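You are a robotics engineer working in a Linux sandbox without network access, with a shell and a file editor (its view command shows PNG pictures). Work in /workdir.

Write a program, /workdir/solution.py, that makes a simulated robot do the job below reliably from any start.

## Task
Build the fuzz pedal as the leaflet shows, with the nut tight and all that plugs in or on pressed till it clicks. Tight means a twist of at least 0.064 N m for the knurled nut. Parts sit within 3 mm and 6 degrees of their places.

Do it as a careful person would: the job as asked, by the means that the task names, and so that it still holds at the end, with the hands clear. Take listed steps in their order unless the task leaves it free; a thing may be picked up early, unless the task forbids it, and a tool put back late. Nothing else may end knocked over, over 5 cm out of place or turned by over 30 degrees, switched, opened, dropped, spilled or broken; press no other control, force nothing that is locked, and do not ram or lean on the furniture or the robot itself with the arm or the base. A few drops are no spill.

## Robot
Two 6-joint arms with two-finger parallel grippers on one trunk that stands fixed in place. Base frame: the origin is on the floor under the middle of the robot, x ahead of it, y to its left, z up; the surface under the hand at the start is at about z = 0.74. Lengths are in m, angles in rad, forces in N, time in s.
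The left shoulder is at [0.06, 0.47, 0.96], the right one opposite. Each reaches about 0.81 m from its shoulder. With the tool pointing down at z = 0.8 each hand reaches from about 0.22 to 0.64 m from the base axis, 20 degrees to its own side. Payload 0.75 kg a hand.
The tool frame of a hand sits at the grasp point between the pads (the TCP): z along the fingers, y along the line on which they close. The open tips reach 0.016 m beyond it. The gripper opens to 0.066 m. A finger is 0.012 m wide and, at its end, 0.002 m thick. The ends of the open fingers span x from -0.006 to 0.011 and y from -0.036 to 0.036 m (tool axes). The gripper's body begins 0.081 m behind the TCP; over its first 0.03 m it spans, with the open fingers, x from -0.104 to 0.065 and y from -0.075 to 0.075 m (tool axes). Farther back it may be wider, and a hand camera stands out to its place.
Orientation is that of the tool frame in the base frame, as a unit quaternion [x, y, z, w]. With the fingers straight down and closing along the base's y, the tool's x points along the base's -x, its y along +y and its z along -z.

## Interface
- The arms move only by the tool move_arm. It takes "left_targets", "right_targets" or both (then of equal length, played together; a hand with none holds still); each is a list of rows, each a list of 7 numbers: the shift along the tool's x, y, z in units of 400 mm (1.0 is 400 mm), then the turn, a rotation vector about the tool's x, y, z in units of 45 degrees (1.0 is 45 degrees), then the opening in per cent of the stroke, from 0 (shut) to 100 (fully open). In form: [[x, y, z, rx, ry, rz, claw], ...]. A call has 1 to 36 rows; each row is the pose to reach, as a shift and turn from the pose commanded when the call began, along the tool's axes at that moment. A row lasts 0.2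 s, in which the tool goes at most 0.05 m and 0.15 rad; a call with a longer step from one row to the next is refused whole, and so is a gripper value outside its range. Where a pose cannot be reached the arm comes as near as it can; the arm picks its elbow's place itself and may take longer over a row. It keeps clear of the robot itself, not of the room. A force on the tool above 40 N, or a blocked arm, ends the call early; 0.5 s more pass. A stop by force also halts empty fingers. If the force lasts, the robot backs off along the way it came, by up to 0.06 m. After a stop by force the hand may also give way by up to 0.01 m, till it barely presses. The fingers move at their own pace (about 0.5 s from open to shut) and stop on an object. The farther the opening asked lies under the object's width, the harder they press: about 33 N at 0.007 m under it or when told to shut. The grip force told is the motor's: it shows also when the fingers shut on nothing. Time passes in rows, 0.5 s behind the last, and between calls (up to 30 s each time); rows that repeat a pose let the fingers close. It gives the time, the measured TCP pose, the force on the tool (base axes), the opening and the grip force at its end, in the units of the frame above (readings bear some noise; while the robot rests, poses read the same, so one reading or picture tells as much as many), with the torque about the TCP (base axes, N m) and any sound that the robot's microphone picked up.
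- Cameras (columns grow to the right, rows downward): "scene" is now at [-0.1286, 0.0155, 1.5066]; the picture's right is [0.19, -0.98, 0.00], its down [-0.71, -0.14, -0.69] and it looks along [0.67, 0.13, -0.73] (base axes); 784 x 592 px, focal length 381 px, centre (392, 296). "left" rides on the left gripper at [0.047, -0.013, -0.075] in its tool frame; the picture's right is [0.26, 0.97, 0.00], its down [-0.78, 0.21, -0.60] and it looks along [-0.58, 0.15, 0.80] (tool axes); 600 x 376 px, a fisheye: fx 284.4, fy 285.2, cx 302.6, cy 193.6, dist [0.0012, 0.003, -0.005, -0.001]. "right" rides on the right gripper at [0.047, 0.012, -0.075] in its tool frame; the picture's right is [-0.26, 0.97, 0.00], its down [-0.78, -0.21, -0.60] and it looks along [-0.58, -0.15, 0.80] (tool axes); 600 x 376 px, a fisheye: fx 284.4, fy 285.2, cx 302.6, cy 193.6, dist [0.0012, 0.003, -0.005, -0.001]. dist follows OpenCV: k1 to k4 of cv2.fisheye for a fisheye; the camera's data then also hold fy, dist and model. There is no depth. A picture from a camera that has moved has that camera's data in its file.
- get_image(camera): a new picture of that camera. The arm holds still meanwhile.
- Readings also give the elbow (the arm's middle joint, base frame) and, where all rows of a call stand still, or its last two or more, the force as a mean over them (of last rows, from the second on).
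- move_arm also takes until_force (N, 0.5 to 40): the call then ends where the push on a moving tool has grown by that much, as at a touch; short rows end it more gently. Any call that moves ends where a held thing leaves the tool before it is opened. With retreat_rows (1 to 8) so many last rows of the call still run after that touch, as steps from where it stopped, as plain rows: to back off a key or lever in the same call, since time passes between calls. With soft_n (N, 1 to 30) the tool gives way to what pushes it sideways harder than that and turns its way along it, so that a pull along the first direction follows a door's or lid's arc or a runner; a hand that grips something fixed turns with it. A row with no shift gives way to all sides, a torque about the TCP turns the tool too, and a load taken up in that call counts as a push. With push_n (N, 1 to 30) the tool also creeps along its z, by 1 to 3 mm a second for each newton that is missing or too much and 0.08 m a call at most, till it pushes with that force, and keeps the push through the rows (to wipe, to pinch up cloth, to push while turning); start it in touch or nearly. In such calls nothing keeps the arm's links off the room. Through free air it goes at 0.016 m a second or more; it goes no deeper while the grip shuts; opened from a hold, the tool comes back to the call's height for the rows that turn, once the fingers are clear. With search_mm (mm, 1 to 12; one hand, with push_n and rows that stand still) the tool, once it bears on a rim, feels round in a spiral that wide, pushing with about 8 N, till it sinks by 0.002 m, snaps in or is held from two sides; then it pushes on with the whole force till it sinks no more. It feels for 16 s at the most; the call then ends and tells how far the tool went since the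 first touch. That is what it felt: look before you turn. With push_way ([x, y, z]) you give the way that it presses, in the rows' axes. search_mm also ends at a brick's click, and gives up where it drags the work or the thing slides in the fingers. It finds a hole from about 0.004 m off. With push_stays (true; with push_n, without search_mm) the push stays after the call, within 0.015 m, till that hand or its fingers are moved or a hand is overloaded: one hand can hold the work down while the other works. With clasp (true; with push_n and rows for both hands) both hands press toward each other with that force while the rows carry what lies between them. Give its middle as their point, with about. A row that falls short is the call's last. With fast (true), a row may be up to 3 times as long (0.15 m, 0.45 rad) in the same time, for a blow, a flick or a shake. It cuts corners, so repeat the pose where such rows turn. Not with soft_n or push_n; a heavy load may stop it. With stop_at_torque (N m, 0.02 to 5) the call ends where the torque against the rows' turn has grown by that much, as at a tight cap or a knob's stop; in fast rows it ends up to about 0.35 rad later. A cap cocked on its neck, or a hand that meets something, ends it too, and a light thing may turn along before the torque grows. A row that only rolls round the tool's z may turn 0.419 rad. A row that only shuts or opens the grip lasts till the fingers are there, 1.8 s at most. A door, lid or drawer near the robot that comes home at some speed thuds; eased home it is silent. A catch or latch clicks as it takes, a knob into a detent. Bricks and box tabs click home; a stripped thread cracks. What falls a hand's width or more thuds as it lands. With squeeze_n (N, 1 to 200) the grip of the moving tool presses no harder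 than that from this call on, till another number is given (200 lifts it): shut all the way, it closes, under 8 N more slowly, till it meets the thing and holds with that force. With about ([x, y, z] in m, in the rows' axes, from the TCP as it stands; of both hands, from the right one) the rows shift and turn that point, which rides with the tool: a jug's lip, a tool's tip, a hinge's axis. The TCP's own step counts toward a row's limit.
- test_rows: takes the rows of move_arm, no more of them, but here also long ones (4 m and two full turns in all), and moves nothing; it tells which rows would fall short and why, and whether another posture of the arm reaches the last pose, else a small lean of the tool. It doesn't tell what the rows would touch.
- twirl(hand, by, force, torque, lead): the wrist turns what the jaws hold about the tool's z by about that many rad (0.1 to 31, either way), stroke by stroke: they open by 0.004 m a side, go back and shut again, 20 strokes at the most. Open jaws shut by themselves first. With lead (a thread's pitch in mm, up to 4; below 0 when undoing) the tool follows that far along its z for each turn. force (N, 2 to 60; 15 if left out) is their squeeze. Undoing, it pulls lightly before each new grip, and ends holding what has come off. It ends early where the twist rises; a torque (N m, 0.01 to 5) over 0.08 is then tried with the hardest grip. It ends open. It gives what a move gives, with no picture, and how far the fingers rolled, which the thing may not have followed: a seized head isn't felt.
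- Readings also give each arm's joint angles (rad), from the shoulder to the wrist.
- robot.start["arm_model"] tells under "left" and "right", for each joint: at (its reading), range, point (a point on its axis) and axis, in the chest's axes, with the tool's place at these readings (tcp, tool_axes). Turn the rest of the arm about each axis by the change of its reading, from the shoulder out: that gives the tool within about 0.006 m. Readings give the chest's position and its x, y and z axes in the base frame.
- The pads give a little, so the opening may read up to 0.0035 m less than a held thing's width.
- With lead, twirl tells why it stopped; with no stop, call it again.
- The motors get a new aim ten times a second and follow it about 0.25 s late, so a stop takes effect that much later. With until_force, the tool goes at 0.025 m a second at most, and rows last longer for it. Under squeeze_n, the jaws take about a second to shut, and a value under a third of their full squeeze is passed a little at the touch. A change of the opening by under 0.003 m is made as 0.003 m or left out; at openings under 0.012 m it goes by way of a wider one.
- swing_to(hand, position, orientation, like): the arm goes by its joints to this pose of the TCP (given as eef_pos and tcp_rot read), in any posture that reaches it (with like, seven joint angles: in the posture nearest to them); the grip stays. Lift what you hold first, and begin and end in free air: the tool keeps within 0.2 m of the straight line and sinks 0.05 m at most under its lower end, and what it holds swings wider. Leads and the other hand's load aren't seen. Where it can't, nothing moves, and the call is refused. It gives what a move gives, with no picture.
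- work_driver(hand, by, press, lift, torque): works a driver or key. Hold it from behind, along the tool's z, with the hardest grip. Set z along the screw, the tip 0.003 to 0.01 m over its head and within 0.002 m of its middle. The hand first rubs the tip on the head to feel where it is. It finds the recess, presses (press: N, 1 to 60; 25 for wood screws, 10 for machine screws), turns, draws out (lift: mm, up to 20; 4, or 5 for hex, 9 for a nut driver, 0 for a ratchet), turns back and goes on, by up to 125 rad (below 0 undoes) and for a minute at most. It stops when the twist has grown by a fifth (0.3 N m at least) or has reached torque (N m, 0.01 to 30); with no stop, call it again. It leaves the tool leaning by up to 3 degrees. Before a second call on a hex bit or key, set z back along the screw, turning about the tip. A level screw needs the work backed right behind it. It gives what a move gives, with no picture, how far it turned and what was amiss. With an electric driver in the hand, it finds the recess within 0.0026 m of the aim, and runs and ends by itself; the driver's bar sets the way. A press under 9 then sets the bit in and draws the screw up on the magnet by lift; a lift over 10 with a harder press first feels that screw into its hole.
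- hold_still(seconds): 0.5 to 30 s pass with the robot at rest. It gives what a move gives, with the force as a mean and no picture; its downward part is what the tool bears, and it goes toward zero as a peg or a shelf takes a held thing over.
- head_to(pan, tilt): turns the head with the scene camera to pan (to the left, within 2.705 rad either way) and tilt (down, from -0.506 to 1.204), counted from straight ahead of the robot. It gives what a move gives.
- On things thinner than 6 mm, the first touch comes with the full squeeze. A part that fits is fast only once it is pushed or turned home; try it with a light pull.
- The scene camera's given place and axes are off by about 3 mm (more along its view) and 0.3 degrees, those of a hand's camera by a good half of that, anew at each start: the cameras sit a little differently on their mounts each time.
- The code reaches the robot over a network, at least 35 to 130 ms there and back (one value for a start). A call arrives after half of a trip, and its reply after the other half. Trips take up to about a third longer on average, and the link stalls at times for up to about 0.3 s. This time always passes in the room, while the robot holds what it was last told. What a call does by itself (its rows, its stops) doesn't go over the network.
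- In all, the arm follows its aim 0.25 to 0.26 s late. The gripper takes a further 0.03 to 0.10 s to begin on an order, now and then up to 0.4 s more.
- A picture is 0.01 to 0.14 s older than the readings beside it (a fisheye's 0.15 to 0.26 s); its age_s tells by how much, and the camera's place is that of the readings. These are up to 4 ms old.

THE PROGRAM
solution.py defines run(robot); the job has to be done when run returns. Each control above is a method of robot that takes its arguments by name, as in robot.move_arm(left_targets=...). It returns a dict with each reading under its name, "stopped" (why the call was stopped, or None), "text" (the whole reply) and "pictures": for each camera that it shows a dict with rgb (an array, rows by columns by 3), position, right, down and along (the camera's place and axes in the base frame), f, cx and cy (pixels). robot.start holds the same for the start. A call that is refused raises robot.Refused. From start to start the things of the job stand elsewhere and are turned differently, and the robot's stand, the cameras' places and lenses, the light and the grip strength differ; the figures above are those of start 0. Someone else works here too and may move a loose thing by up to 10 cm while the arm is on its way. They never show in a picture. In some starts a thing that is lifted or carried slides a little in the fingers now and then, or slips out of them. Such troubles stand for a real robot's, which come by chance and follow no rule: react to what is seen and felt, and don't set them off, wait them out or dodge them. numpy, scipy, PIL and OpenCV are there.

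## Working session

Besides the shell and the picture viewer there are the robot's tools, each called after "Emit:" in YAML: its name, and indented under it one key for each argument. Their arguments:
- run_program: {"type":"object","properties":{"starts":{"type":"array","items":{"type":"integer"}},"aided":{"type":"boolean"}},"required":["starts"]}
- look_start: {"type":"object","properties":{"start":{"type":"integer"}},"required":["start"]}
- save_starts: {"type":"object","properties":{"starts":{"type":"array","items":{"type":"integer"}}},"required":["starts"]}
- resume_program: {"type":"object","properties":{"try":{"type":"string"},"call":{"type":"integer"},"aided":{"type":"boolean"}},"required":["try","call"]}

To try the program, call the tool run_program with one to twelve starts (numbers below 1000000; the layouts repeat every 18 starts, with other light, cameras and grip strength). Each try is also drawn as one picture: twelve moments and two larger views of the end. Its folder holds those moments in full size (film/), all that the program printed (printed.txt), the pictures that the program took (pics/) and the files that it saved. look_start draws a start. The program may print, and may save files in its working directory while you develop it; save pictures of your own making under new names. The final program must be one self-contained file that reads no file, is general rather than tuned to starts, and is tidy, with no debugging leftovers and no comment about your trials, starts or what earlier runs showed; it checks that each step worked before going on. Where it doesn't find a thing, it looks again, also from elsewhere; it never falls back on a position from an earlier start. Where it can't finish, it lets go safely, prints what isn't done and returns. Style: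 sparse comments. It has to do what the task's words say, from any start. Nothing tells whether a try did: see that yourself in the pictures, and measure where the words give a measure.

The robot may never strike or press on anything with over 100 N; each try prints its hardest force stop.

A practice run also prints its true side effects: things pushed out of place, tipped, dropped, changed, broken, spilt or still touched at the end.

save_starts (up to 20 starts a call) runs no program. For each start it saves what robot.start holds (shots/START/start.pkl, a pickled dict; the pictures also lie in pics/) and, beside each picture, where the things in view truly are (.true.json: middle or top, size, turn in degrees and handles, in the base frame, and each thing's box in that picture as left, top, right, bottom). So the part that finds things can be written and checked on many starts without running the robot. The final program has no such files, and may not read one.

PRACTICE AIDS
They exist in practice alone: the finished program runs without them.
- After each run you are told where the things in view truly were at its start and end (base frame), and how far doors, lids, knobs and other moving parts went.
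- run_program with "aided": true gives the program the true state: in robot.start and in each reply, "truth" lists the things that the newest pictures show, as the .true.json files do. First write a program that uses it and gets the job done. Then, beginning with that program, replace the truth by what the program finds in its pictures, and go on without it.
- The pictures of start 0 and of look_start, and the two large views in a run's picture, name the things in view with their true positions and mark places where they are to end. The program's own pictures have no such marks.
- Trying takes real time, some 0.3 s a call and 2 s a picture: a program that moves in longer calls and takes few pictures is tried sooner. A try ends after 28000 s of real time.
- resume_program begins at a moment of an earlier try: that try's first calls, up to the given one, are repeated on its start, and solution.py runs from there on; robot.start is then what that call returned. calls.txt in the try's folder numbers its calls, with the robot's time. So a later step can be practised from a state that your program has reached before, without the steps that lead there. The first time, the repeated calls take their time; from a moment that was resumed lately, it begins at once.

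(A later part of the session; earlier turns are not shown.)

Emit:
run_program:
  starts: [84,85,86,87,88,89,90,91,92,93,94,95]

```text
start 84: the program ran to its end; ended at 1497 s after 937 calls; force stops 0; side effects: none; picture: runs/061_start84/film.png
truly, at the start (base frame, m): pedal base middle [0.467, -0.162, 0.75], turned -88.0 degrees; pedal cover middle [0.492, -0.248, 0.755], turned -90.0 degrees; switch washer middle [0.46, -0.354, 0.754], turned -71.0 degrees; circuit board middle [0.477, -0.064, 0.756], turned -113.0 degrees; pedal battery middle [0.628, -0.105, 0.748], turned 50.0 degrees; transistor middle [0.398, 0.172, 0.745], turned 148.0 degrees; transistor middle [0.333, 0.132, 0.745], turned 168.0 degrees; white jack socket middle [0.574, -0.121, 0.747], turned 56.0 degrees; black jack socket middle [0.471, 0.159, 0.747], turned -50.0 degrees; red potentiometer middle [0.65, 0.124, 0.748], turned 19.0 degrees; yellow potentiometer middle [0.565, 0.083, 0.748], turned -156.0 degrees; blue potentiometer middle [0.477, 0.069, 0.748], turned -13.0 degrees; foot switch middle [0.34, 0.071, 0.748], turned -170.0 degrees; knurled nut middle [0.56, -0.422, 0.744], turned 158.0 degrees; red knob middle [0.326, -0.272, 0.748], turned 89.0 degrees; yellow knob middle [0.542, -0.306, 0.748], turned 157.0 degrees
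truly, at the end (base frame, m): pedal base middle [0.355, -0.079, 0.75], turned 180.0 degrees; pedal cover middle [0.354, -0.079, 0.76], turned 180.0 degrees; switch washer middle [0.355, -0.057, 0.776], turned -31.0 degrees; pedal battery middle [0.355, -0.025, 0.757], turned -180.0 degrees; foot switch middle [0.355, -0.057, 0.777], turned -1.0 degrees; knurled nut middle [0.355, -0.057, 0.782], turned 40.0 degrees; red knob middle [0.368, -0.133, 0.785], turned -178.0 degrees; yellow knob middle [0.341, -0.133, 0.785], turned -180.0 degrees; blue knob middle [0.354, -0.109, 0.785], turned 179.0 degrees; switch topper middle [0.355, -0.057, 0.797], turned 73.0 degrees; thumb nut middle [0.474, 0.502, 0.906], turned -90.0 degrees; guard cage middle [0.474, 0.57, 0.857], turned -90.0 degrees; thumb nut middle [0.474, 0.638, 0.906], turned -90.0 degrees; valve shield middle [0.474, 0.57, 0.838], turned -90.0 degrees; black block middle [0.459, -0.563, 0.795], turned -90.0 degrees; yellow block middle [0.387, -0.563, 0.758], turned -89.0 degrees
fitted 17 unlatched 0 pops 1 tight True real 1240

start 85: the program ran to its end; ended at 1493 s after 871 calls; force stops 0; side effects: none; picture: runs/061_start85/film.png
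truly, at the start (base frame, m): pedal base middle [0.398, -0.12, 0.75], turned -90.0 degrees; pedal cover middle [0.419, -0.221, 0.755], turned -95.0 degrees; switch washer middle [0.471, -0.315, 0.754], turned -87.0 degrees; circuit board middle [0.419, -0.044, 0.756], turned -88.0 degrees; pedal battery middle [0.396, 0.1, 0.748], turned -49.0 degrees; transistor middle [0.237, 0.093, 0.745], turned 95.0 degrees; transistor middle [0.212, -0.039, 0.745], turned 36.0 degrees; white jack socket middle [0.425, 0.015, 0.747], turned 12.0 degrees; black jack socket middle [0.522, -0.018, 0.747], turned 18.0 degrees; red potentiometer middle [0.327, 0.025, 0.748], turned 157.0 degrees; yellow potentiometer middle [0.329, 0.11, 0.748], turned -12.0 degrees; blue potentiometer middle [0.246, 0.129, 0.748], turned -165.0 degrees; foot switch middle [0.516, -0.134, 0.748], turned -76.0 degrees; knurled nut middle [0.393, -0.287, 0.744], turned -19.0 degrees; red knob middle [0.431, -0.403, 0.748], turned 140.0 degrees; yellow knob middle [0.529, -0.265, 0.748], turned -113.0 degrees
truly, at the end (base frame, m): pedal base middle [0.398, -0.116, 0.75], turned -89.0 degrees; pedal cover middle [0.399, -0.116, 0.76], turned -89.0 degrees; switch washer middle [0.376, -0.116, 0.776], turned -102.0 degrees; circuit board middle [0.414, -0.116, 0.757], turned -89.0 degrees; pedal battery middle [0.344, -0.117, 0.757], turned -89.0 degrees; transistor middle [0.376, -0.098, 0.763], turned 1.0 degrees; transistor middle [0.377, -0.135, 0.763], turned -88.0 degrees; white jack socket middle [0.404, -0.1, 0.764], turned -89.0 degrees; black jack socket middle [0.405, -0.132, 0.764], turned -90.0 degrees; red potentiometer middle [0.452, -0.101, 0.773], turned 91.0 degrees; blue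 potentiometer middle [0.428, -0.115, 0.773], turned 1.0 degrees; knurled nut middle [0.376, -0.116, 0.782], turned -11.0 degrees; red knob middle [0.452, -0.101, 0.785], turned -89.0 degrees; yellow knob middle [0.453, -0.128, 0.785], turned -88.0 degrees; blue knob middle [0.428, -0.115, 0.785], turned -89.0 degrees; switch topper middle [0.376, -0.116, 0.797], turned -133.0 degrees
fitted 17 unlatched 0 pops 5 tight True real 1290

start 86: the program ran to its end; ended at 1523 s after 972 calls; force stops 0; side effects: none; picture: runs/061_start86/film.png
truly, at the start (base frame, m): pedal base middle [0.448, -0.029, 0.75], turned -95.0 degrees; pedal cover middle [0.45, -0.141, 0.755], turned -92.0 degrees; switch washer middle [0.509, -0.262, 0.754], turned -95.0 degrees; circuit board middle [0.476, 0.102, 0.756], turned -90.0 degrees; pedal battery middle [0.286, 0.044, 0.748], turned -92.0 degrees; transistor middle [0.531, 0.194, 0.745], turned 131.0 degrees; transistor middle [0.61, 0.267, 0.745], turned 57.0 degrees; white jack socket middle [0.515, 0.037, 0.747], turned -37.0 degrees; black jack socket middle [0.577, -0.106, 0.747], turned -117.0 degrees; red potentiometer middle [0.33, 0.216, 0.748], turned -110.0 degrees; yellow potentiometer middle [0.349, 0.061, 0.748], turned 174.0 degrees; blue potentiometer middle [0.38, 0.16, 0.748], turned -167.0 degrees; foot switch middle [0.337, -0.152, 0.748], turned -78.0 degrees; knurled nut middle [0.341, -0.257, 0.744], turned 126.0 degrees; red knob middle [0.453, -0.27, 0.748], turned -64.0 degrees; yellow knob middle [0.356, -0.205, 0.748], turned -82.0 degrees
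truly, at the end (base frame, m): pedal base middle [0.358, -0.043, 0.75], turned -90.0 degrees; pedal cover middle [0.357, -0.043, 0.76], turned -90.0 degrees; switch washer middle [0.336, -0.042, 0.776], turned 72.0 degrees; black jack socket middle [0.364, -0.059, 0.764], turned -89.0 degrees; red potentiometer middle [0.411, -0.029, 0.773], turned -90.0 degrees; yellow potentiometer middle [0.412, -0.056, 0.773], turned 0.0 degrees; blue potentiometer middle [0.388, -0.042, 0.773], turned 1.0 degrees; knurled nut middle [0.336, -0.043, 0.782], turned 138.0 degrees; red knob middle [0.411, -0.029, 0.785], turned -90.0 degrees; yellow knob middle [0.412, -0.056, 0.785], turned -92.0 degrees; blue knob middle [0.388, -0.042, 0.785], turned -90.0 degrees; switch topper middle [0.336, -0.043, 0.797], turned 56.0 degrees; thumb nut middle [0.424, 0.602, 0.906], turned -90.0 degrees; black block middle [0.409, -0.463, 0.795], turned -90.0 degrees; guard cage middle [0.424, 0.67, 0.857], turned -90.0 degrees; red block middle [0.337, -0.535, 0.783], turned -86.0 degrees
fitted 17 unlatched 0 pops 5 tight True real 1354

start 87: the program ran to its end; ended at 1498 s after 887 calls; force stops 0; side effects: none; picture: runs/061_start87/film.png
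truly, at the start (base frame, m): pedal base middle [0.287, -0.105, 0.75], turned 5.0 degrees; pedal cover middle [0.47, -0.148, 0.755], turned -91.0 degrees; switch washer middle [0.523, -0.236, 0.754], turned -73.0 degrees; circuit board middle [0.489, 0.093, 0.756], turned -98.0 degrees; pedal battery middle [0.416, 0.231, 0.748], turned 29.0 degrees; transistor middle [0.333, 0.167, 0.745], turned -110.0 degrees; transistor middle [0.446, -0.058, 0.745], turned -61.0 degrees; white jack socket middle [0.262, 0.092, 0.747], turned -18.0 degrees; black jack socket middle [0.494, 0.171, 0.747], turned 3.0 degrees; red potentiometer middle [0.579, 0.142, 0.748], turned 71.0 degrees; yellow potentiometer middle [0.433, 0.013, 0.748], turned -177.0 degrees; blue potentiometer middle [0.348, 0.078, 0.748], turned -52.0 degrees; foot switch middle [0.511, 0.239, 0.748], turned 83.0 degrees; knurled nut middle [0.549, -0.309, 0.744], turned 135.0 degrees; red knob middle [0.38, -0.076, 0.748], turned -177.0 degrees; yellow knob middle [0.435, -0.306, 0.748], turned -178.0 degrees
truly, at the end (base frame, m): pedal base middle [0.31, -0.093, 0.75], turned 1.0 degrees; pedal cover middle [0.31, -0.093, 0.76], turned 1.0 degrees; switch washer middle [0.31, -0.115, 0.776], turned 150.0 degrees; foot switch middle [0.31, -0.115, 0.777], turned -89.0 degrees; knurled nut middle [0.31, -0.115, 0.782], turned 147.0 degrees; red knob middle [0.295, -0.039, 0.785], turned -1.0 degrees; yellow knob middle [0.322, -0.038, 0.785], turned 1.0 degrees; blue knob middle [0.309, -0.063, 0.785], turned 0.0 degrees; switch topper middle [0.31, -0.115, 0.797], turned 170.0 degrees; thumb nut middle [0.424, 0.602, 0.906], turned -90.0 degrees; black block middle [0.409, -0.463, 0.795],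 turned -90.0 degrees; guard cage middle [0.424, 0.67, 0.857], turned -90.0 degrees; red block middle [0.337, -0.535, 0.783], turned -86.0 degrees; teal block middle [0.409, -0.535, 0.77], turned -94.0 degrees; red block middle [0.481, -0.463, 0.783], turned -92.0 degrees; yellow block middle [0.337, -0.463, 0.758], turned -89.0 degrees
fitted 17 unlatched 0 pops 4 tight True real 1328

start 88: the program ran to its end; ended at 1571 s after 925 calls; force stops 0; side effects: none; picture: runs/061_start88/film.png
truly, at the start (base frame, m): pedal base middle [0.442, -0.09, 0.75], turned -90.0 degrees; pedal cover middle [0.44, -0.18, 0.755], turned -81.0 degrees; switch washer middle [0.491, -0.258, 0.754], turned -85.0 degrees; circuit board middle [0.433, 0.014, 0.756], turned -110.0 degrees; pedal battery middle [0.279, -0.038, 0.748], turned 138.0 degrees; transistor middle [0.475, 0.175, 0.745], turned -37.0 degrees; transistor middle [0.534, 0.142, 0.745], turned 10.0 degrees; white jack socket middle [0.319, 0.076, 0.747], turned 12.0 degrees; black jack socket middle [0.371, 0.168, 0.747], turned 139.0 degrees; red potentiometer middle [0.562, -0.042, 0.748], turned 34.0 degrees; yellow potentiometer middle [0.426, 0.105, 0.748], turned 38.0 degrees; blue potentiometer middle [0.558, 0.034, 0.748], turned -69.0 degrees; foot switch middle [0.567, 0.222, 0.748], turned -1.0 degrees; knurled nut middle [0.371, -0.267, 0.744], turned -155.0 degrees; red knob middle [0.499, -0.323, 0.748], turned 142.0 degrees; yellow knob middle [0.549, -0.151, 0.748], turned -51.0 degrees
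truly, at the end (base frame, m): pedal base middle [0.352, -0.094, 0.75], turned -61.0 degrees; pedal cover middle [0.352, -0.094, 0.76], turned -61.0 degrees; switch washer middle [0.332, -0.104, 0.776], turned -88.0 degrees; circuit board middle [0.365, -0.086, 0.757], turned -62.0 degrees; transistor middle [0.341, -0.12, 0.763], turned -62.0 degrees; transistor middle [0.324, -0.088, 0.763], turned 118.0 degrees; white jack socket middle [0.349, -0.077, 0.764], turned -61.0 degrees; black jack socket middle [0.365, -0.105, 0.764], turned -60.0 degrees; red potentiometer middle [0.393, -0.056, 0.773], turned -153.0 degrees; foot switch middle [0.332, -0.104, 0.777], turned -63.0 degrees; knurled nut middle [0.332, -0.104, 0.782], turned 152.0 degrees; red knob middle [0.393, -0.056, 0.785], turned -61.0 degrees; yellow knob middle [0.406, -0.08, 0.786], turned -61.0 degrees; blue knob middle [0.378, -0.079, 0.785], turned -62.0 degrees; switch topper middle [0.332, -0.104, 0.797], turned 83.0 degrees; thumb nut middle [0.424, 0.552, 0.906], turned -90.0 degrees
fitted 17 unlatched 0 pops 5 tight True real 1277

start 89: the program ran to its end; ended at 1668 s after 992 calls; force stops 0; side effects: none; picture: runs/061_start89/film.png
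truly, at the start (base frame, m): pedal base middle [0.451, -0.074, 0.75], turned -87.0 degrees; pedal cover middle [0.457, -0.169, 0.755], turned -103.0 degrees; switch washer middle [0.479, -0.266, 0.754], turned -104.0 degrees; circuit board middle [0.404, 0.047, 0.756], turned -109.0 degrees; pedal battery middle [0.339, 0.191, 0.748], turned -31.0 degrees; transistor middle [0.256, 0.067, 0.745], turned 109.0 degrees; transistor middle [0.582, -0.042, 0.745], turned -108.0 degrees; white jack socket middle [0.511, 0.061, 0.747], turned 24.0 degrees; black jack socket middle [0.451, 0.13, 0.747], turned 175.0 degrees; red potentiometer middle [0.503, 0.17, 0.748], turned 0.0 degrees; yellow potentiometer middle [0.271, 0.024, 0.748], turned 14.0 degrees; blue potentiometer middle [0.377, -0.261, 0.748], turned 55.0 degrees; foot switch middle [0.333, -0.035, 0.748], turned 96.0 degrees; knurled nut middle [0.451, -0.339, 0.744], turned 49.0 degrees; red knob middle [0.328, -0.334, 0.748], turned -97.0 degrees; yellow knob middle [0.561, -0.284, 0.748], turned 81.0 degrees
truly, at the end (base frame, m): pedal base middle [0.338, -0.095, 0.75], turned -16.0 degrees; pedal cover middle [0.338, -0.095, 0.76], turned -16.0 degrees; switch washer middle [0.331, -0.117, 0.776], turned 13.0 degrees; circuit board middle [0.342, -0.08, 0.757], turned -16.0 degrees; black jack socket middle [0.355, -0.094, 0.764], turned -16.0 degrees; red potentiometer middle [0.339, -0.039, 0.773], turned 164.0 degrees; yellow potentiometer middle [0.365, -0.047, 0.773], turned 164.0 degrees; blue potentiometer middle [0.346, -0.066, 0.773], turned 74.0 degrees; foot switch middle [0.331, -0.116, 0.777], turned -106.0 degrees; knurled nut middle [0.331, -0.116, 0.782], turned 73.0 degrees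; red knob middle [0.339, -0.039, 0.785], turned -16.0 degrees; yellow knob middle [0.365, -0.047, 0.785], turned -15.0 degrees; blue knob middle [0.346, -0.066, 0.785], turned -15.0 degrees; switch topper middle [0.331, -0.116, 0.797], turned 125.0 degrees; thumb nut middle [0.424, 0.552, 0.906], turned -90.0 degrees; guard cage middle [0.424, 0.62, 0.857], turned -90.0 degrees
fitted 17 unlatched 0 pops 5 tight True real 1348

start 90: the program ran to its end; ended at 1758 s after 1112 calls; force stops 0; side effects: none; picture: runs/061_start90/film.png
truly, at the start (base frame, m): pedal base middle [0.441, 0.007, 0.75], turned -79.0 degrees; pedal cover middle [0.431, -0.1, 0.755], turned -86.0 degrees; switch washer middle [0.564, -0.158, 0.754], turned -86.0 degrees; circuit board middle [0.467, 0.1, 0.756], turned -98.0 degrees; pedal battery middle [0.597, 0.282, 0.748], turned -66.0 degrees; transistor middle [0.325, 0.175, 0.745], turned 33.0 degrees; white jack socket middle [0.444, 0.162, 0.747], turned -116.0 degrees; black jack socket middle [0.609, 0.182, 0.747], turned -76.0 degrees; red potentiometer middle [0.49, 0.297, 0.748], turned 168.0 degrees; yellow potentiometer middle [0.601, 0.013, 0.748], turned -77.0 degrees; blue potentiometer middle [0.442, 0.202, 0.748], turned 172.0 degrees; foot switch middle [0.288, 0.092, 0.748], turned 58.0 degrees; knurled nut middle [0.436, -0.19, 0.744], turned -104.0 degrees; red knob middle [0.567, -0.034, 0.748], turned 116.0 degrees; yellow knob middle [0.386, -0.247, 0.748], turned 43.0 degrees; blue knob middle [0.378, -0.185, 0.748], turned 32.0 degrees
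truly, at the end (base frame, m): pedal base middle [0.339, 0.049, 0.75], turned 166.0 degrees; pedal cover middle [0.339, 0.049, 0.76], turned 166.0 degrees; switch washer middle [0.344, 0.071, 0.776], turned -50.0 degrees; knurled nut middle [0.344, 0.07, 0.782], turned 152.0 degrees; red knob middle [0.338, -0.007, 0.785], turned 164.0 degrees; yellow knob middle [0.312, 0.0, 0.785], turned 165.0 degrees; blue knob middle [0.331, 0.02, 0.785], turned 166.0 degrees; switch topper middle [0.344, 0.07, 0.797], turned -95.0 degrees; thumb nut middle [0.424, 0.652, 0.906], turned -90.0 degrees; black block middle [0.409, -0.413, 0.795], turned -90.0 degrees; red block middle [0.337, -0.485, 0.783], turned -86.0 degrees; teal block middle [0.409, -0.485, 0.77], turned -94.0 degrees; yellow block middle [0.337, -0.413, 0.758], turned -89.0 degrees; red block middle [0.481, -0.413, 0.783], turned -92.0 degrees; guard cage middle [0.424, 0.72, 0.857], turned -90.0 degrees; scrap tray middle [0.377, 0.492, 0.755], turned -90.0 degrees
fitted 17 unlatched 0 pops 4 tight True real 1486

start 91: the program ran to its end; ended at 1630 s after 972 calls; force stops 0; side effects: none; picture: runs/061_start91/film.png
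truly, at the start (base frame, m): pedal base middle [0.369, -0.064, 0.75], turned -90.0 degrees; pedal cover middle [0.392, -0.198, 0.755], turned -90.0 degrees; switch washer middle [0.466, -0.275, 0.754], turned -110.0 degrees; circuit board middle [0.406, 0.058, 0.756], turned -73.0 degrees; pedal battery middle [0.333, 0.248, 0.748], turned -78.0 degrees; transistor middle [0.3, 0.181, 0.745], turned 29.0 degrees; transistor middle [0.249, -0.018, 0.745], turned -103.0 degrees; white jack socket middle [0.241, 0.078, 0.747], turned -86.0 degrees; black jack socket middle [0.499, -0.073, 0.747], turned 12.0 degrees; red potentiometer middle [0.431, 0.159, 0.748], turned 116.0 degrees; yellow potentiometer middle [0.572, 0.145, 0.748], turned 90.0 degrees; blue potentiometer middle [0.475, 0.24, 0.748], turned 72.0 degrees; foot switch middle [0.54, -0.125, 0.748], turned -112.0 degrees; knurled nut middle [0.529, 0.062, 0.744], turned 125.0 degrees; red knob middle [0.404, -0.264, 0.748], turned -80.0 degrees; yellow knob middle [0.557, -0.187, 0.748], turned 92.0 degrees
truly, at the end (base frame, m): pedal base middle [0.364, -0.069, 0.75], turned -88.0 degrees; pedal cover middle [0.363, -0.069, 0.76], turned -88.0 degrees; switch washer middle [0.341, -0.069, 0.776], turned -30.0 degrees; black jack socket middle [0.37, -0.085, 0.764], turned -89.0 degrees; red potentiometer middle [0.417, -0.055, 0.773], turned 1.0 degrees; yellow potentiometer middle [0.418, -0.082, 0.773], turned -179.0 degrees; blue potentiometer middle [0.394, -0.068, 0.773], turned 1.0 degrees; foot switch middle [0.342, -0.069, 0.777], turned -179.0 degrees; knurled nut middle [0.342, -0.069, 0.782], turned 149.0 degrees; red knob middle [0.417, -0.055, 0.785], turned -88.0 degrees;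 yellow knob middle [0.418, -0.082, 0.785], turned -89.0 degrees; blue knob middle [0.394, -0.068, 0.785], turned -89.0 degrees; switch topper middle [0.342, -0.069, 0.797], turned -63.0 degrees; thumb nut middle [0.374, 0.552, 0.906], turned -90.0 degrees; guard cage middle [0.374, 0.62, 0.857], turned -90.0 degrees; thumb nut middle [0.374, 0.688, 0.906], turned -90.0 degrees
fitted 17 unlatched 0 pops 2 tight True real 1418

start 92: the program ran to its end; ended at 1587 s after 972 calls; force stops 0; side effects: none; picture: runs/061_start92/film.png
truly, at the start (base frame, m): pedal base middle [0.41, 0.088, 0.75], turned -97.0 degrees; pedal cover middle [0.442, 0.002, 0.755], turned -90.0 degrees; switch washer middle [0.517, -0.076, 0.754], turned -85.0 degrees; circuit board middle [0.442, 0.218, 0.756], turned -90.0 degrees; pedal battery middle [0.295, 0.263, 0.748], turned 41.0 degrees; transistor middle [0.481, 0.151, 0.745], turned 4.0 degrees; white jack socket middle [0.523, 0.165, 0.747], turned 28.0 degrees; black jack socket middle [0.562, 0.289, 0.747], turned 143.0 degrees; red potentiometer middle [0.53, 0.107, 0.748], turned 93.0 degrees; yellow potentiometer middle [0.333, 0.191, 0.748], turned -122.0 degrees; blue potentiometer middle [0.575, 0.236, 0.748], turned 140.0 degrees; foot switch middle [0.273, 0.123, 0.748], turned -126.0 degrees; knurled nut middle [0.572, 0.168, 0.744], turned 102.0 degrees; red knob middle [0.399, -0.09, 0.748], turned -148.0 degrees; yellow knob middle [0.584, -0.048, 0.748], turned 79.0 degrees; blue knob middle [0.358, -0.141, 0.748], turned -2.0 degrees
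truly, at the end (base frame, m): pedal base middle [0.322, 0.063, 0.75], turned -16.0 degrees; pedal cover middle [0.322, 0.063, 0.76], turned -16.0 degrees; switch washer middle [0.316, 0.042, 0.776], turned -45.0 degrees; knurled nut middle [0.315, 0.042, 0.782], turned 33.0 degrees; red knob middle [0.324, 0.118, 0.785], turned -16.0 degrees; yellow knob middle [0.35, 0.111, 0.785], turned -15.0 degrees; blue knob middle [0.33, 0.091, 0.785], turned -14.0 degrees; switch topper middle [0.315, 0.042, 0.797], turned 162.0 degrees; red block middle [0.337, -0.385, 0.783], turned -86.0 degrees; teal block middle [0.409, -0.385, 0.77], turned -94.0 degrees; black block middle [0.409, -0.313, 0.795], turned -90.0 degrees; diffuser board middle [0.454, -0.54, 0.762], turned -90.0 degrees; thumb nut middle [0.424, 0.752, 0.906], turned -90.0 degrees; blown valve middle [0.517, 0.571, 0.786], turned -90.0 degrees; scrap tray middle [0.377, 0.592, 0.755], turned -90.0 degrees; yellow block middle [0.337, -0.313, 0.758], turned -89.0 degrees
fitted 17 unlatched 0 pops 5 tight True real 1260

start 93: the program ran to its end; ended at 1427 s after 880 calls; force stops 0; side effects: none; picture: runs/061_start93/film.png
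truly, at the start (base frame, m): pedal base middle [0.354, -0.371, 0.75], turned -85.0 degrees; pedal cover middle [0.442, -0.117, 0.755], turned 133.0 degrees; switch washer middle [0.566, -0.172, 0.754], turned -71.0 degrees; circuit board middle [0.505, 0.053, 0.756], turned -94.0 degrees; pedal battery middle [0.392, 0.145, 0.748], turned 130.0 degrees; transistor middle [0.587, 0.006, 0.745], turned 156.0 degrees; transistor middle [0.34, -0.127, 0.745], turned 99.0 degrees; white jack socket middle [0.363, 0.044, 0.747], turned 169.0 degrees; black jack socket middle [0.385, 0.232, 0.747], turned 30.0 degrees; red potentiometer middle [0.468, 0.168, 0.748], turned -31.0 degrees; yellow potentiometer middle [0.292, 0.158, 0.748], turned -163.0 degrees; blue potentiometer middle [0.292, -0.12, 0.748], turned -71.0 degrees; foot switch middle [0.53, 0.183, 0.748], turned 77.0 degrees; knurled nut middle [0.532, -0.354, 0.744], turned 118.0 degrees; red knob middle [0.464, -0.351, 0.748], turned -158.0 degrees; yellow knob middle [0.53, -0.259, 0.748], turned -102.0 degrees
truly, at the end (base frame, m): pedal base middle [0.313, 0.062, 0.75], turned 178.0 degrees; pedal cover middle [0.314, 0.063, 0.76], turned 178.0 degrees; switch washer middle [0.314, 0.085, 0.776], turned -32.0 degrees; red potentiometer middle [0.325, 0.008, 0.773], turned 88.0 degrees; yellow potentiometer middle [0.298, 0.009, 0.773], turned 87.0 degrees; blue potentiometer middle [0.312, 0.032, 0.773], turned -93.0 degrees; foot switch middle [0.314, 0.084, 0.777], turned 177.0 degrees; knurled nut middle [0.314, 0.084, 0.782], turned -59.0 degrees; red knob middle [0.325, 0.008, 0.785], turned 178.0 degrees; yellow knob middle [0.298, 0.009, 0.785], turned 179.0 degrees; blue knob middle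 [0.312, 0.032, 0.785], turned 178.0 degrees; switch topper middle [0.314, 0.084, 0.797], turned -91.0 degrees; thumb nut middle [0.424, 0.552, 0.906], turned -90.0 degrees; guard cage middle [0.424, 0.62, 0.857], turned -90.0 degrees; valve shield middle [0.424, 0.62, 0.838], turned -90.0 degrees; black block middle [0.409, -0.513, 0.795], turned -90.0 degrees
fitted 17 unlatched 0 pops 5 tight True real 1159

start 94: the program ran to its end; ended at 1759 s after 1070 calls; force stops 0; side effects: none; picture: runs/061_start94/film.png
truly, at the start (base frame, m): pedal base middle [0.444, -0.066, 0.75], turned -94.0 degrees; pedal cover middle [0.417, -0.171, 0.755], turned -89.0 degrees; switch washer middle [0.54, -0.268, 0.754], turned -100.0 degrees; circuit board middle [0.462, 0.056, 0.756], turned -85.0 degrees; pedal battery middle [0.605, -0.071, 0.748], turned 92.0 degrees; transistor middle [0.472, -0.006, 0.745], turned -82.0 degrees; transistor middle [0.592, 0.132, 0.745], turned -162.0 degrees; white jack socket middle [0.267, 0.071, 0.747], turned -168.0 degrees; black jack socket middle [0.459, 0.243, 0.747], turned 159.0 degrees; red potentiometer middle [0.297, -0.09, 0.748], turned 66.0 degrees; yellow potentiometer middle [0.493, 0.128, 0.748], turned -91.0 degrees; blue potentiometer middle [0.352, 0.189, 0.748], turned 126.0 degrees; foot switch middle [0.599, -0.142, 0.748], turned 2.0 degrees; knurled nut middle [0.296, -0.203, 0.744], turned 69.0 degrees; red knob middle [0.385, -0.284, 0.748], turned -82.0 degrees; yellow knob middle [0.433, -0.271, 0.748], turned -145.0 degrees
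truly, at the end (base frame, m): pedal base middle [0.329, 0.041, 0.75], turned 166.0 degrees; pedal cover middle [0.329, 0.04, 0.76], turned 165.0 degrees; switch washer middle [0.335, 0.061, 0.776], turned 11.0 degrees; red potentiometer middle [0.329, -0.015, 0.773], turned 76.0 degrees; knurled nut middle [0.335, 0.062, 0.782], turned 20.0 degrees; red knob middle [0.329, -0.015, 0.785], turned 164.0 degrees; yellow knob middle [0.302, -0.008, 0.785], turned 165.0 degrees; blue knob middle [0.322, 0.012, 0.785], turned 165.0 degrees; switch topper middle [0.335, 0.062, 0.797], turned 61.0 degrees; thumb nut middle [0.424, 0.552, 0.906], turned -90.0 degrees; guard cage middle [0.424, 0.62, 0.857], turned -90.0 degrees; valve shield middle [0.424, 0.62, 0.838], turned -90.0 degrees; black block middle [0.409, -0.513, 0.795], turned -90.0 degrees; red block middle [0.337, -0.585, 0.783], turned -86.0 degrees; red block middle [0.481, -0.513, 0.783], turned -92.0 degrees; yellow block middle [0.337, -0.513, 0.758], turned -89.0 degrees
fitted 17 unlatched 0 pops 6 tight True real 1417

start 95: the program ran to its end; ended at 1481 s after 968 calls; force stops 0; side effects: none; picture: runs/061_start95/film.png
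truly, at the start (base frame, m): pedal base middle [0.379, 0.014, 0.75], turned -96.0 degrees; pedal cover middle [0.445, -0.077, 0.755], turned -91.0 degrees; switch washer middle [0.438, -0.179, 0.754], turned -89.0 degrees; circuit board middle [0.545, 0.091, 0.756], turned -67.0 degrees; pedal battery middle [0.426, 0.26, 0.748], turned 15.0 degrees; transistor middle [0.322, 0.18, 0.745], turned -62.0 degrees; transistor middle [0.599, 0.197, 0.745], turned -103.0 degrees; white jack socket middle [0.379, 0.161, 0.747], turned -46.0 degrees; black jack socket middle [0.539, 0.163, 0.747], turned -26.0 degrees; red potentiometer middle [0.346, -0.068, 0.748], turned -90.0 degrees; yellow potentiometer middle [0.269, 0.165, 0.748], turned -26.0 degrees; blue potentiometer middle [0.455, 0.367, 0.748], turned -1.0 degrees; foot switch middle [0.416, 0.153, 0.748], turned 92.0 degrees; knurled nut middle [0.574, -0.144, 0.744], turned -28.0 degrees; red knob middle [0.548, 0.02, 0.748], turned -177.0 degrees; yellow knob middle [0.381, -0.144, 0.748], turned 34.0 degrees
truly, at the end (base frame, m): pedal base middle [0.357, 0.05, 0.75], turned -131.0 degrees; pedal cover middle [0.358, 0.05, 0.76], turned -130.0 degrees; switch washer middle [0.34, 0.064, 0.776], turned 15.0 degrees; black jack socket middle [0.352, 0.034, 0.764], turned -130.0 degrees; knurled nut middle [0.341, 0.064, 0.782], turned 23.0 degrees; red knob middle [0.407, 0.025, 0.785], turned -131.0 degrees; yellow knob middle [0.39, 0.005, 0.785], turned -130.0 degrees; blue knob middle [0.38, 0.03, 0.785], turned -131.0 degrees; switch topper middle [0.341, 0.064, 0.797], turned -167.0 degrees; thumb nut middle [0.424, 0.652, 0.906], turned -90.0 degrees; red block middle [0.337, -0.485, 0.783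], turned -86.0 degrees; black block middle [0.409, -0.413, 0.795], turned -90.0 degrees; teal block middle [0.409, -0.485, 0.77], turned -94.0 degrees; yellow block middle [0.337, -0.413, 0.758], turned -89.0 degrees; red block middle [0.481, -0.413, 0.783], turned -92.0 degrees; blown valve middle [0.517, 0.471, 0.786], turned -90.0 degrees
fitted 17 unlatched 0 pops 5 tight True real 1248
```

```bash
cd /workdir; python3 dev/sm.py 061; grep -l -E "CRASH|BAFFLED|DISOWN" runs/061_start*/log.txt; grep -h Trouble runs/061_start*/log.txt | sort | uniq -c
```

```text
061_start84 pre:Tp | battery:T [stopped in row 6 (right hand): held ] ?TEs | tr1:TpTpTEs | tr2:TpTpTEs | bjack:TpTEs | bpot:TpTpTEs | ypot:TpTpTEs | rpot:TpTpTEs | switch:TpTEs | cover:TE | washer:TE | nut:TE(chk 0.29)P!s! 6.0 0.08,0.17,0.16,0.16,0.2 | bknob:TEEfs | rknob:TEEs@2
061_start85 pre:? | battery:TpTEs | tr1:TpTpTEs | tr2:TpTEs | bjack:TSSSEs | bpot:TpTpTEs | ypot:TpTEs | rpot:TpTEs | switch:TpTEs | cover:TE | washer:TE | nut:TEPsPsPsP!s! 6.0 0.08,0.15,0.16,0.21,0.15 | cap:TEPss | yknob:TEEfs
061_start86 pre:Tp | board:TEEfs | tr1:TpTEs | tr2:TpTpTEs | wjack:T [white jack is not in fingers] ?T [white jack sits badly in fingers] p?TEs | bpot:TpTEs | ypot:TpTE [yellow pot does not go home] p?TEsP!s! | rpot:TpTEs | switch:TpTEs | cover:TE | washer:TE | nut:TEPsPsPsP!s! 5.25 0.04,0.1,0.07,0.05,0.07 | bknob:TpTEs | rknob:TEEfs
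061_start87 pre:Tp | battery:TpTEs | tr1:TpTEs | tr2:TpTEs | bjack:TpTEs | wjack:TpTEs | bpot:TpTEs | ypot:TpTEs | rpot:TpTpTEs | switch:TpTpTEs | cover:TE | washer:TE | nut:TEPsPsPsP!s! 5.25 0.,0.03,0.06,0.07,0.07 | yknob:TSEs
061_start88 pre:?Tp | tr1:TpTpTEs | tr2:TpTpTEs | bjack:TpTEEs | bpot:TpTpTEs | ypot:TpTEs | rpot:TpTpTSEs | switch:TpTpTEs | cover:TE | washer:TE | nut:TEPsPsPsP!s! 6.0 0.17,0.21,0.13,0.18 | yknob:TEPss
061_start89 pre:Tp [base is not where it was] ?Tp | battery:TpTEs | board:T [board sits badly in fingers] p?T [board is not in fingers] ?T*?T*p?TEEs | tr1:TpTpTEs | tr2:TpTEs | bjack:TpTEs | bpot:TpTEs | ypot:TpTEs | rpot:TpTEs | switch:TpTEs | cover:TE | washer:TE | nut:TEPsPsPsPs! 5.25 0.08,0.02,0.08,0.07,0.12 | cap:TEPss | rknob:TEEfs
061_start90 pre:Tp | battery:TpTEs | tr1:[transistor 1 is not where it was] ?TpTpTEs | tr2:TpTE [transistor 2 does not go home] p?TEs | bjack:TpTEs | bpot:TpTEs | ypot:T [yellow pot is not in fingers] ?TpTpTEs | rpot:TpTpTEs | switch:TpTEs | cover:TEEEEEEE | washer:TE | nut:TEPsP!s! 6.0 0.16,0.15,0.14,0.16 | cap:TEPss | yknob:TEEs@-3 | rknob:Tp [red knob needs another grasp] TEEPfss
061_start91 pre:? | board:TSEEfs | tr1:TpTEs | tr2:Tp [transistor 2 is not where it was] ?TpTE [transistor 2 does not go home] p?TEs | wjack:TpTEs | bpot:TpTpTEs | ypot:TpTpTEs | rpot:TpTEs | switch:TpTEs | cover:TE | washer:TE | nut:TE(chk 0.29)PsP!s! 5.25 0.01,0.06,0.04,-0.,0.05
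061_start92 pre:Tp | tr1:TpTEs | tr2:TpTpTEs | bjack:TE [black jack does not go home] p?TEs | bpot:TpTEs | ypot:TpTEs | rpot:TpTEs | switch:TpTpTEs | cover:T [cover is not in fingers] ?TE | washer:TE | nut:TEPsPsPsP!s! 6.0 0.14,0.21,0.15,0.12 | cap:TpTEEPss | bknob:TEEfs | yknob:TpTEs | rknob:TpTEs
061_start93 pre:Tp | board:TEEs | tr1:TpTEs | tr2:TpTEs | bpot:[blue pot is not where it was] ?TpTEs | ypot:TpTpTEs | rpot:TpTEs | switch:TpTpTEs | cover:TEE | washer:TE | nut:TEPsPsPsP!s! 6.0 0.21,0.18,0.18,0.21 | cap:TEPss | yknob:TEEfs | rknob:TEEs
061_start94 pre:[base is not where it was] ?Tp | battery:TpTEs | tr1:TpTEs | tr2:TpTEs | bpot:TpTpTEs | ypot:TpTEs | rpot:TpTEs | switch:TpTpTEs | cover:T [cover is not in fingers] ?T [stopped in row 8 (right hand): held ] ?TE | washer:TE | nut:TEEPsP!s! 6.0 0.12,0.19,0.2,0.17,0.16 | cap:TEEPf [cap does not go home] p?!s!TEsPs | bknob:TEPss | yknob:TS [yellow knob sits badly in finger] p?TS*p?TEs | rknob:TEP [red knob does not go home] p?!s!TEs
061_start95 pre:T [stopped in row 10 (left hand): held ] ? | board:TSEs | tr1:TpTEs | tr2:TpTpTEs | wjack:TSEs | bpot:TpTpTEs | ypot:TpTEs | rpot:TpTEs | switch:TpTEs | cover:TpTEE | washer:TE | nut:TEPsPsPsP!s! 5.99 0.06,0.1,0.17,0.17,0.19 | cap:TEPs!s! | rknob:TpTEs
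      1 Trouble with fitting the battery: stopped in row 6 (right hand): the held thing left the tool; the commanded pose is now the measured one
      1 Trouble with fitting the black jack: the black jack does not go home
      1 Trouble with fitting the blue pot: the blue pot is not where it was
      2 Trouble with fitting the board: the board is not in the fingers
      2 Trouble with fitting the board: the board sits badly in the fingers
      1 Trouble with fitting the cap: the cap does not go home
      1 Trouble with fitting the cover: stopped in row 8 (right hand): the held thing left the tool; the commanded pose is now the measured one
      2 Trouble with fitting the cover: the cover is not in the fingers
      1 Trouble with fitting the red knob: the red knob does not go home
      1 Trouble with fitting the red knob: the red knob needs another grasp
      1 Trouble with fitting the transistor 1: the transistor 1 is not where it was
      2 Trouble with fitting the transistor 2: the transistor 2 does not go home
      1 Trouble with fitting the transistor 2: the transistor 2 is not where it was
      1 Trouble with fitting the white jack: the white jack is not in the fingers
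      1 Trouble with fitting the white jack: the white jack sits badly in the fingers
      2 Trouble with fitting the yellow knob: the yellow knob sits badly in the fingers
      1 Trouble with fitting the yellow pot: the yellow pot does not go home
      1 Trouble with fitting the yellow pot: the yellow pot is not in the fingers
      1 Trouble with placing the base: stopped in row 10 (left hand): the held thing left the tool; the commanded pose is now the measured one
      2 Trouble with placing the base: the base is not where it was
```

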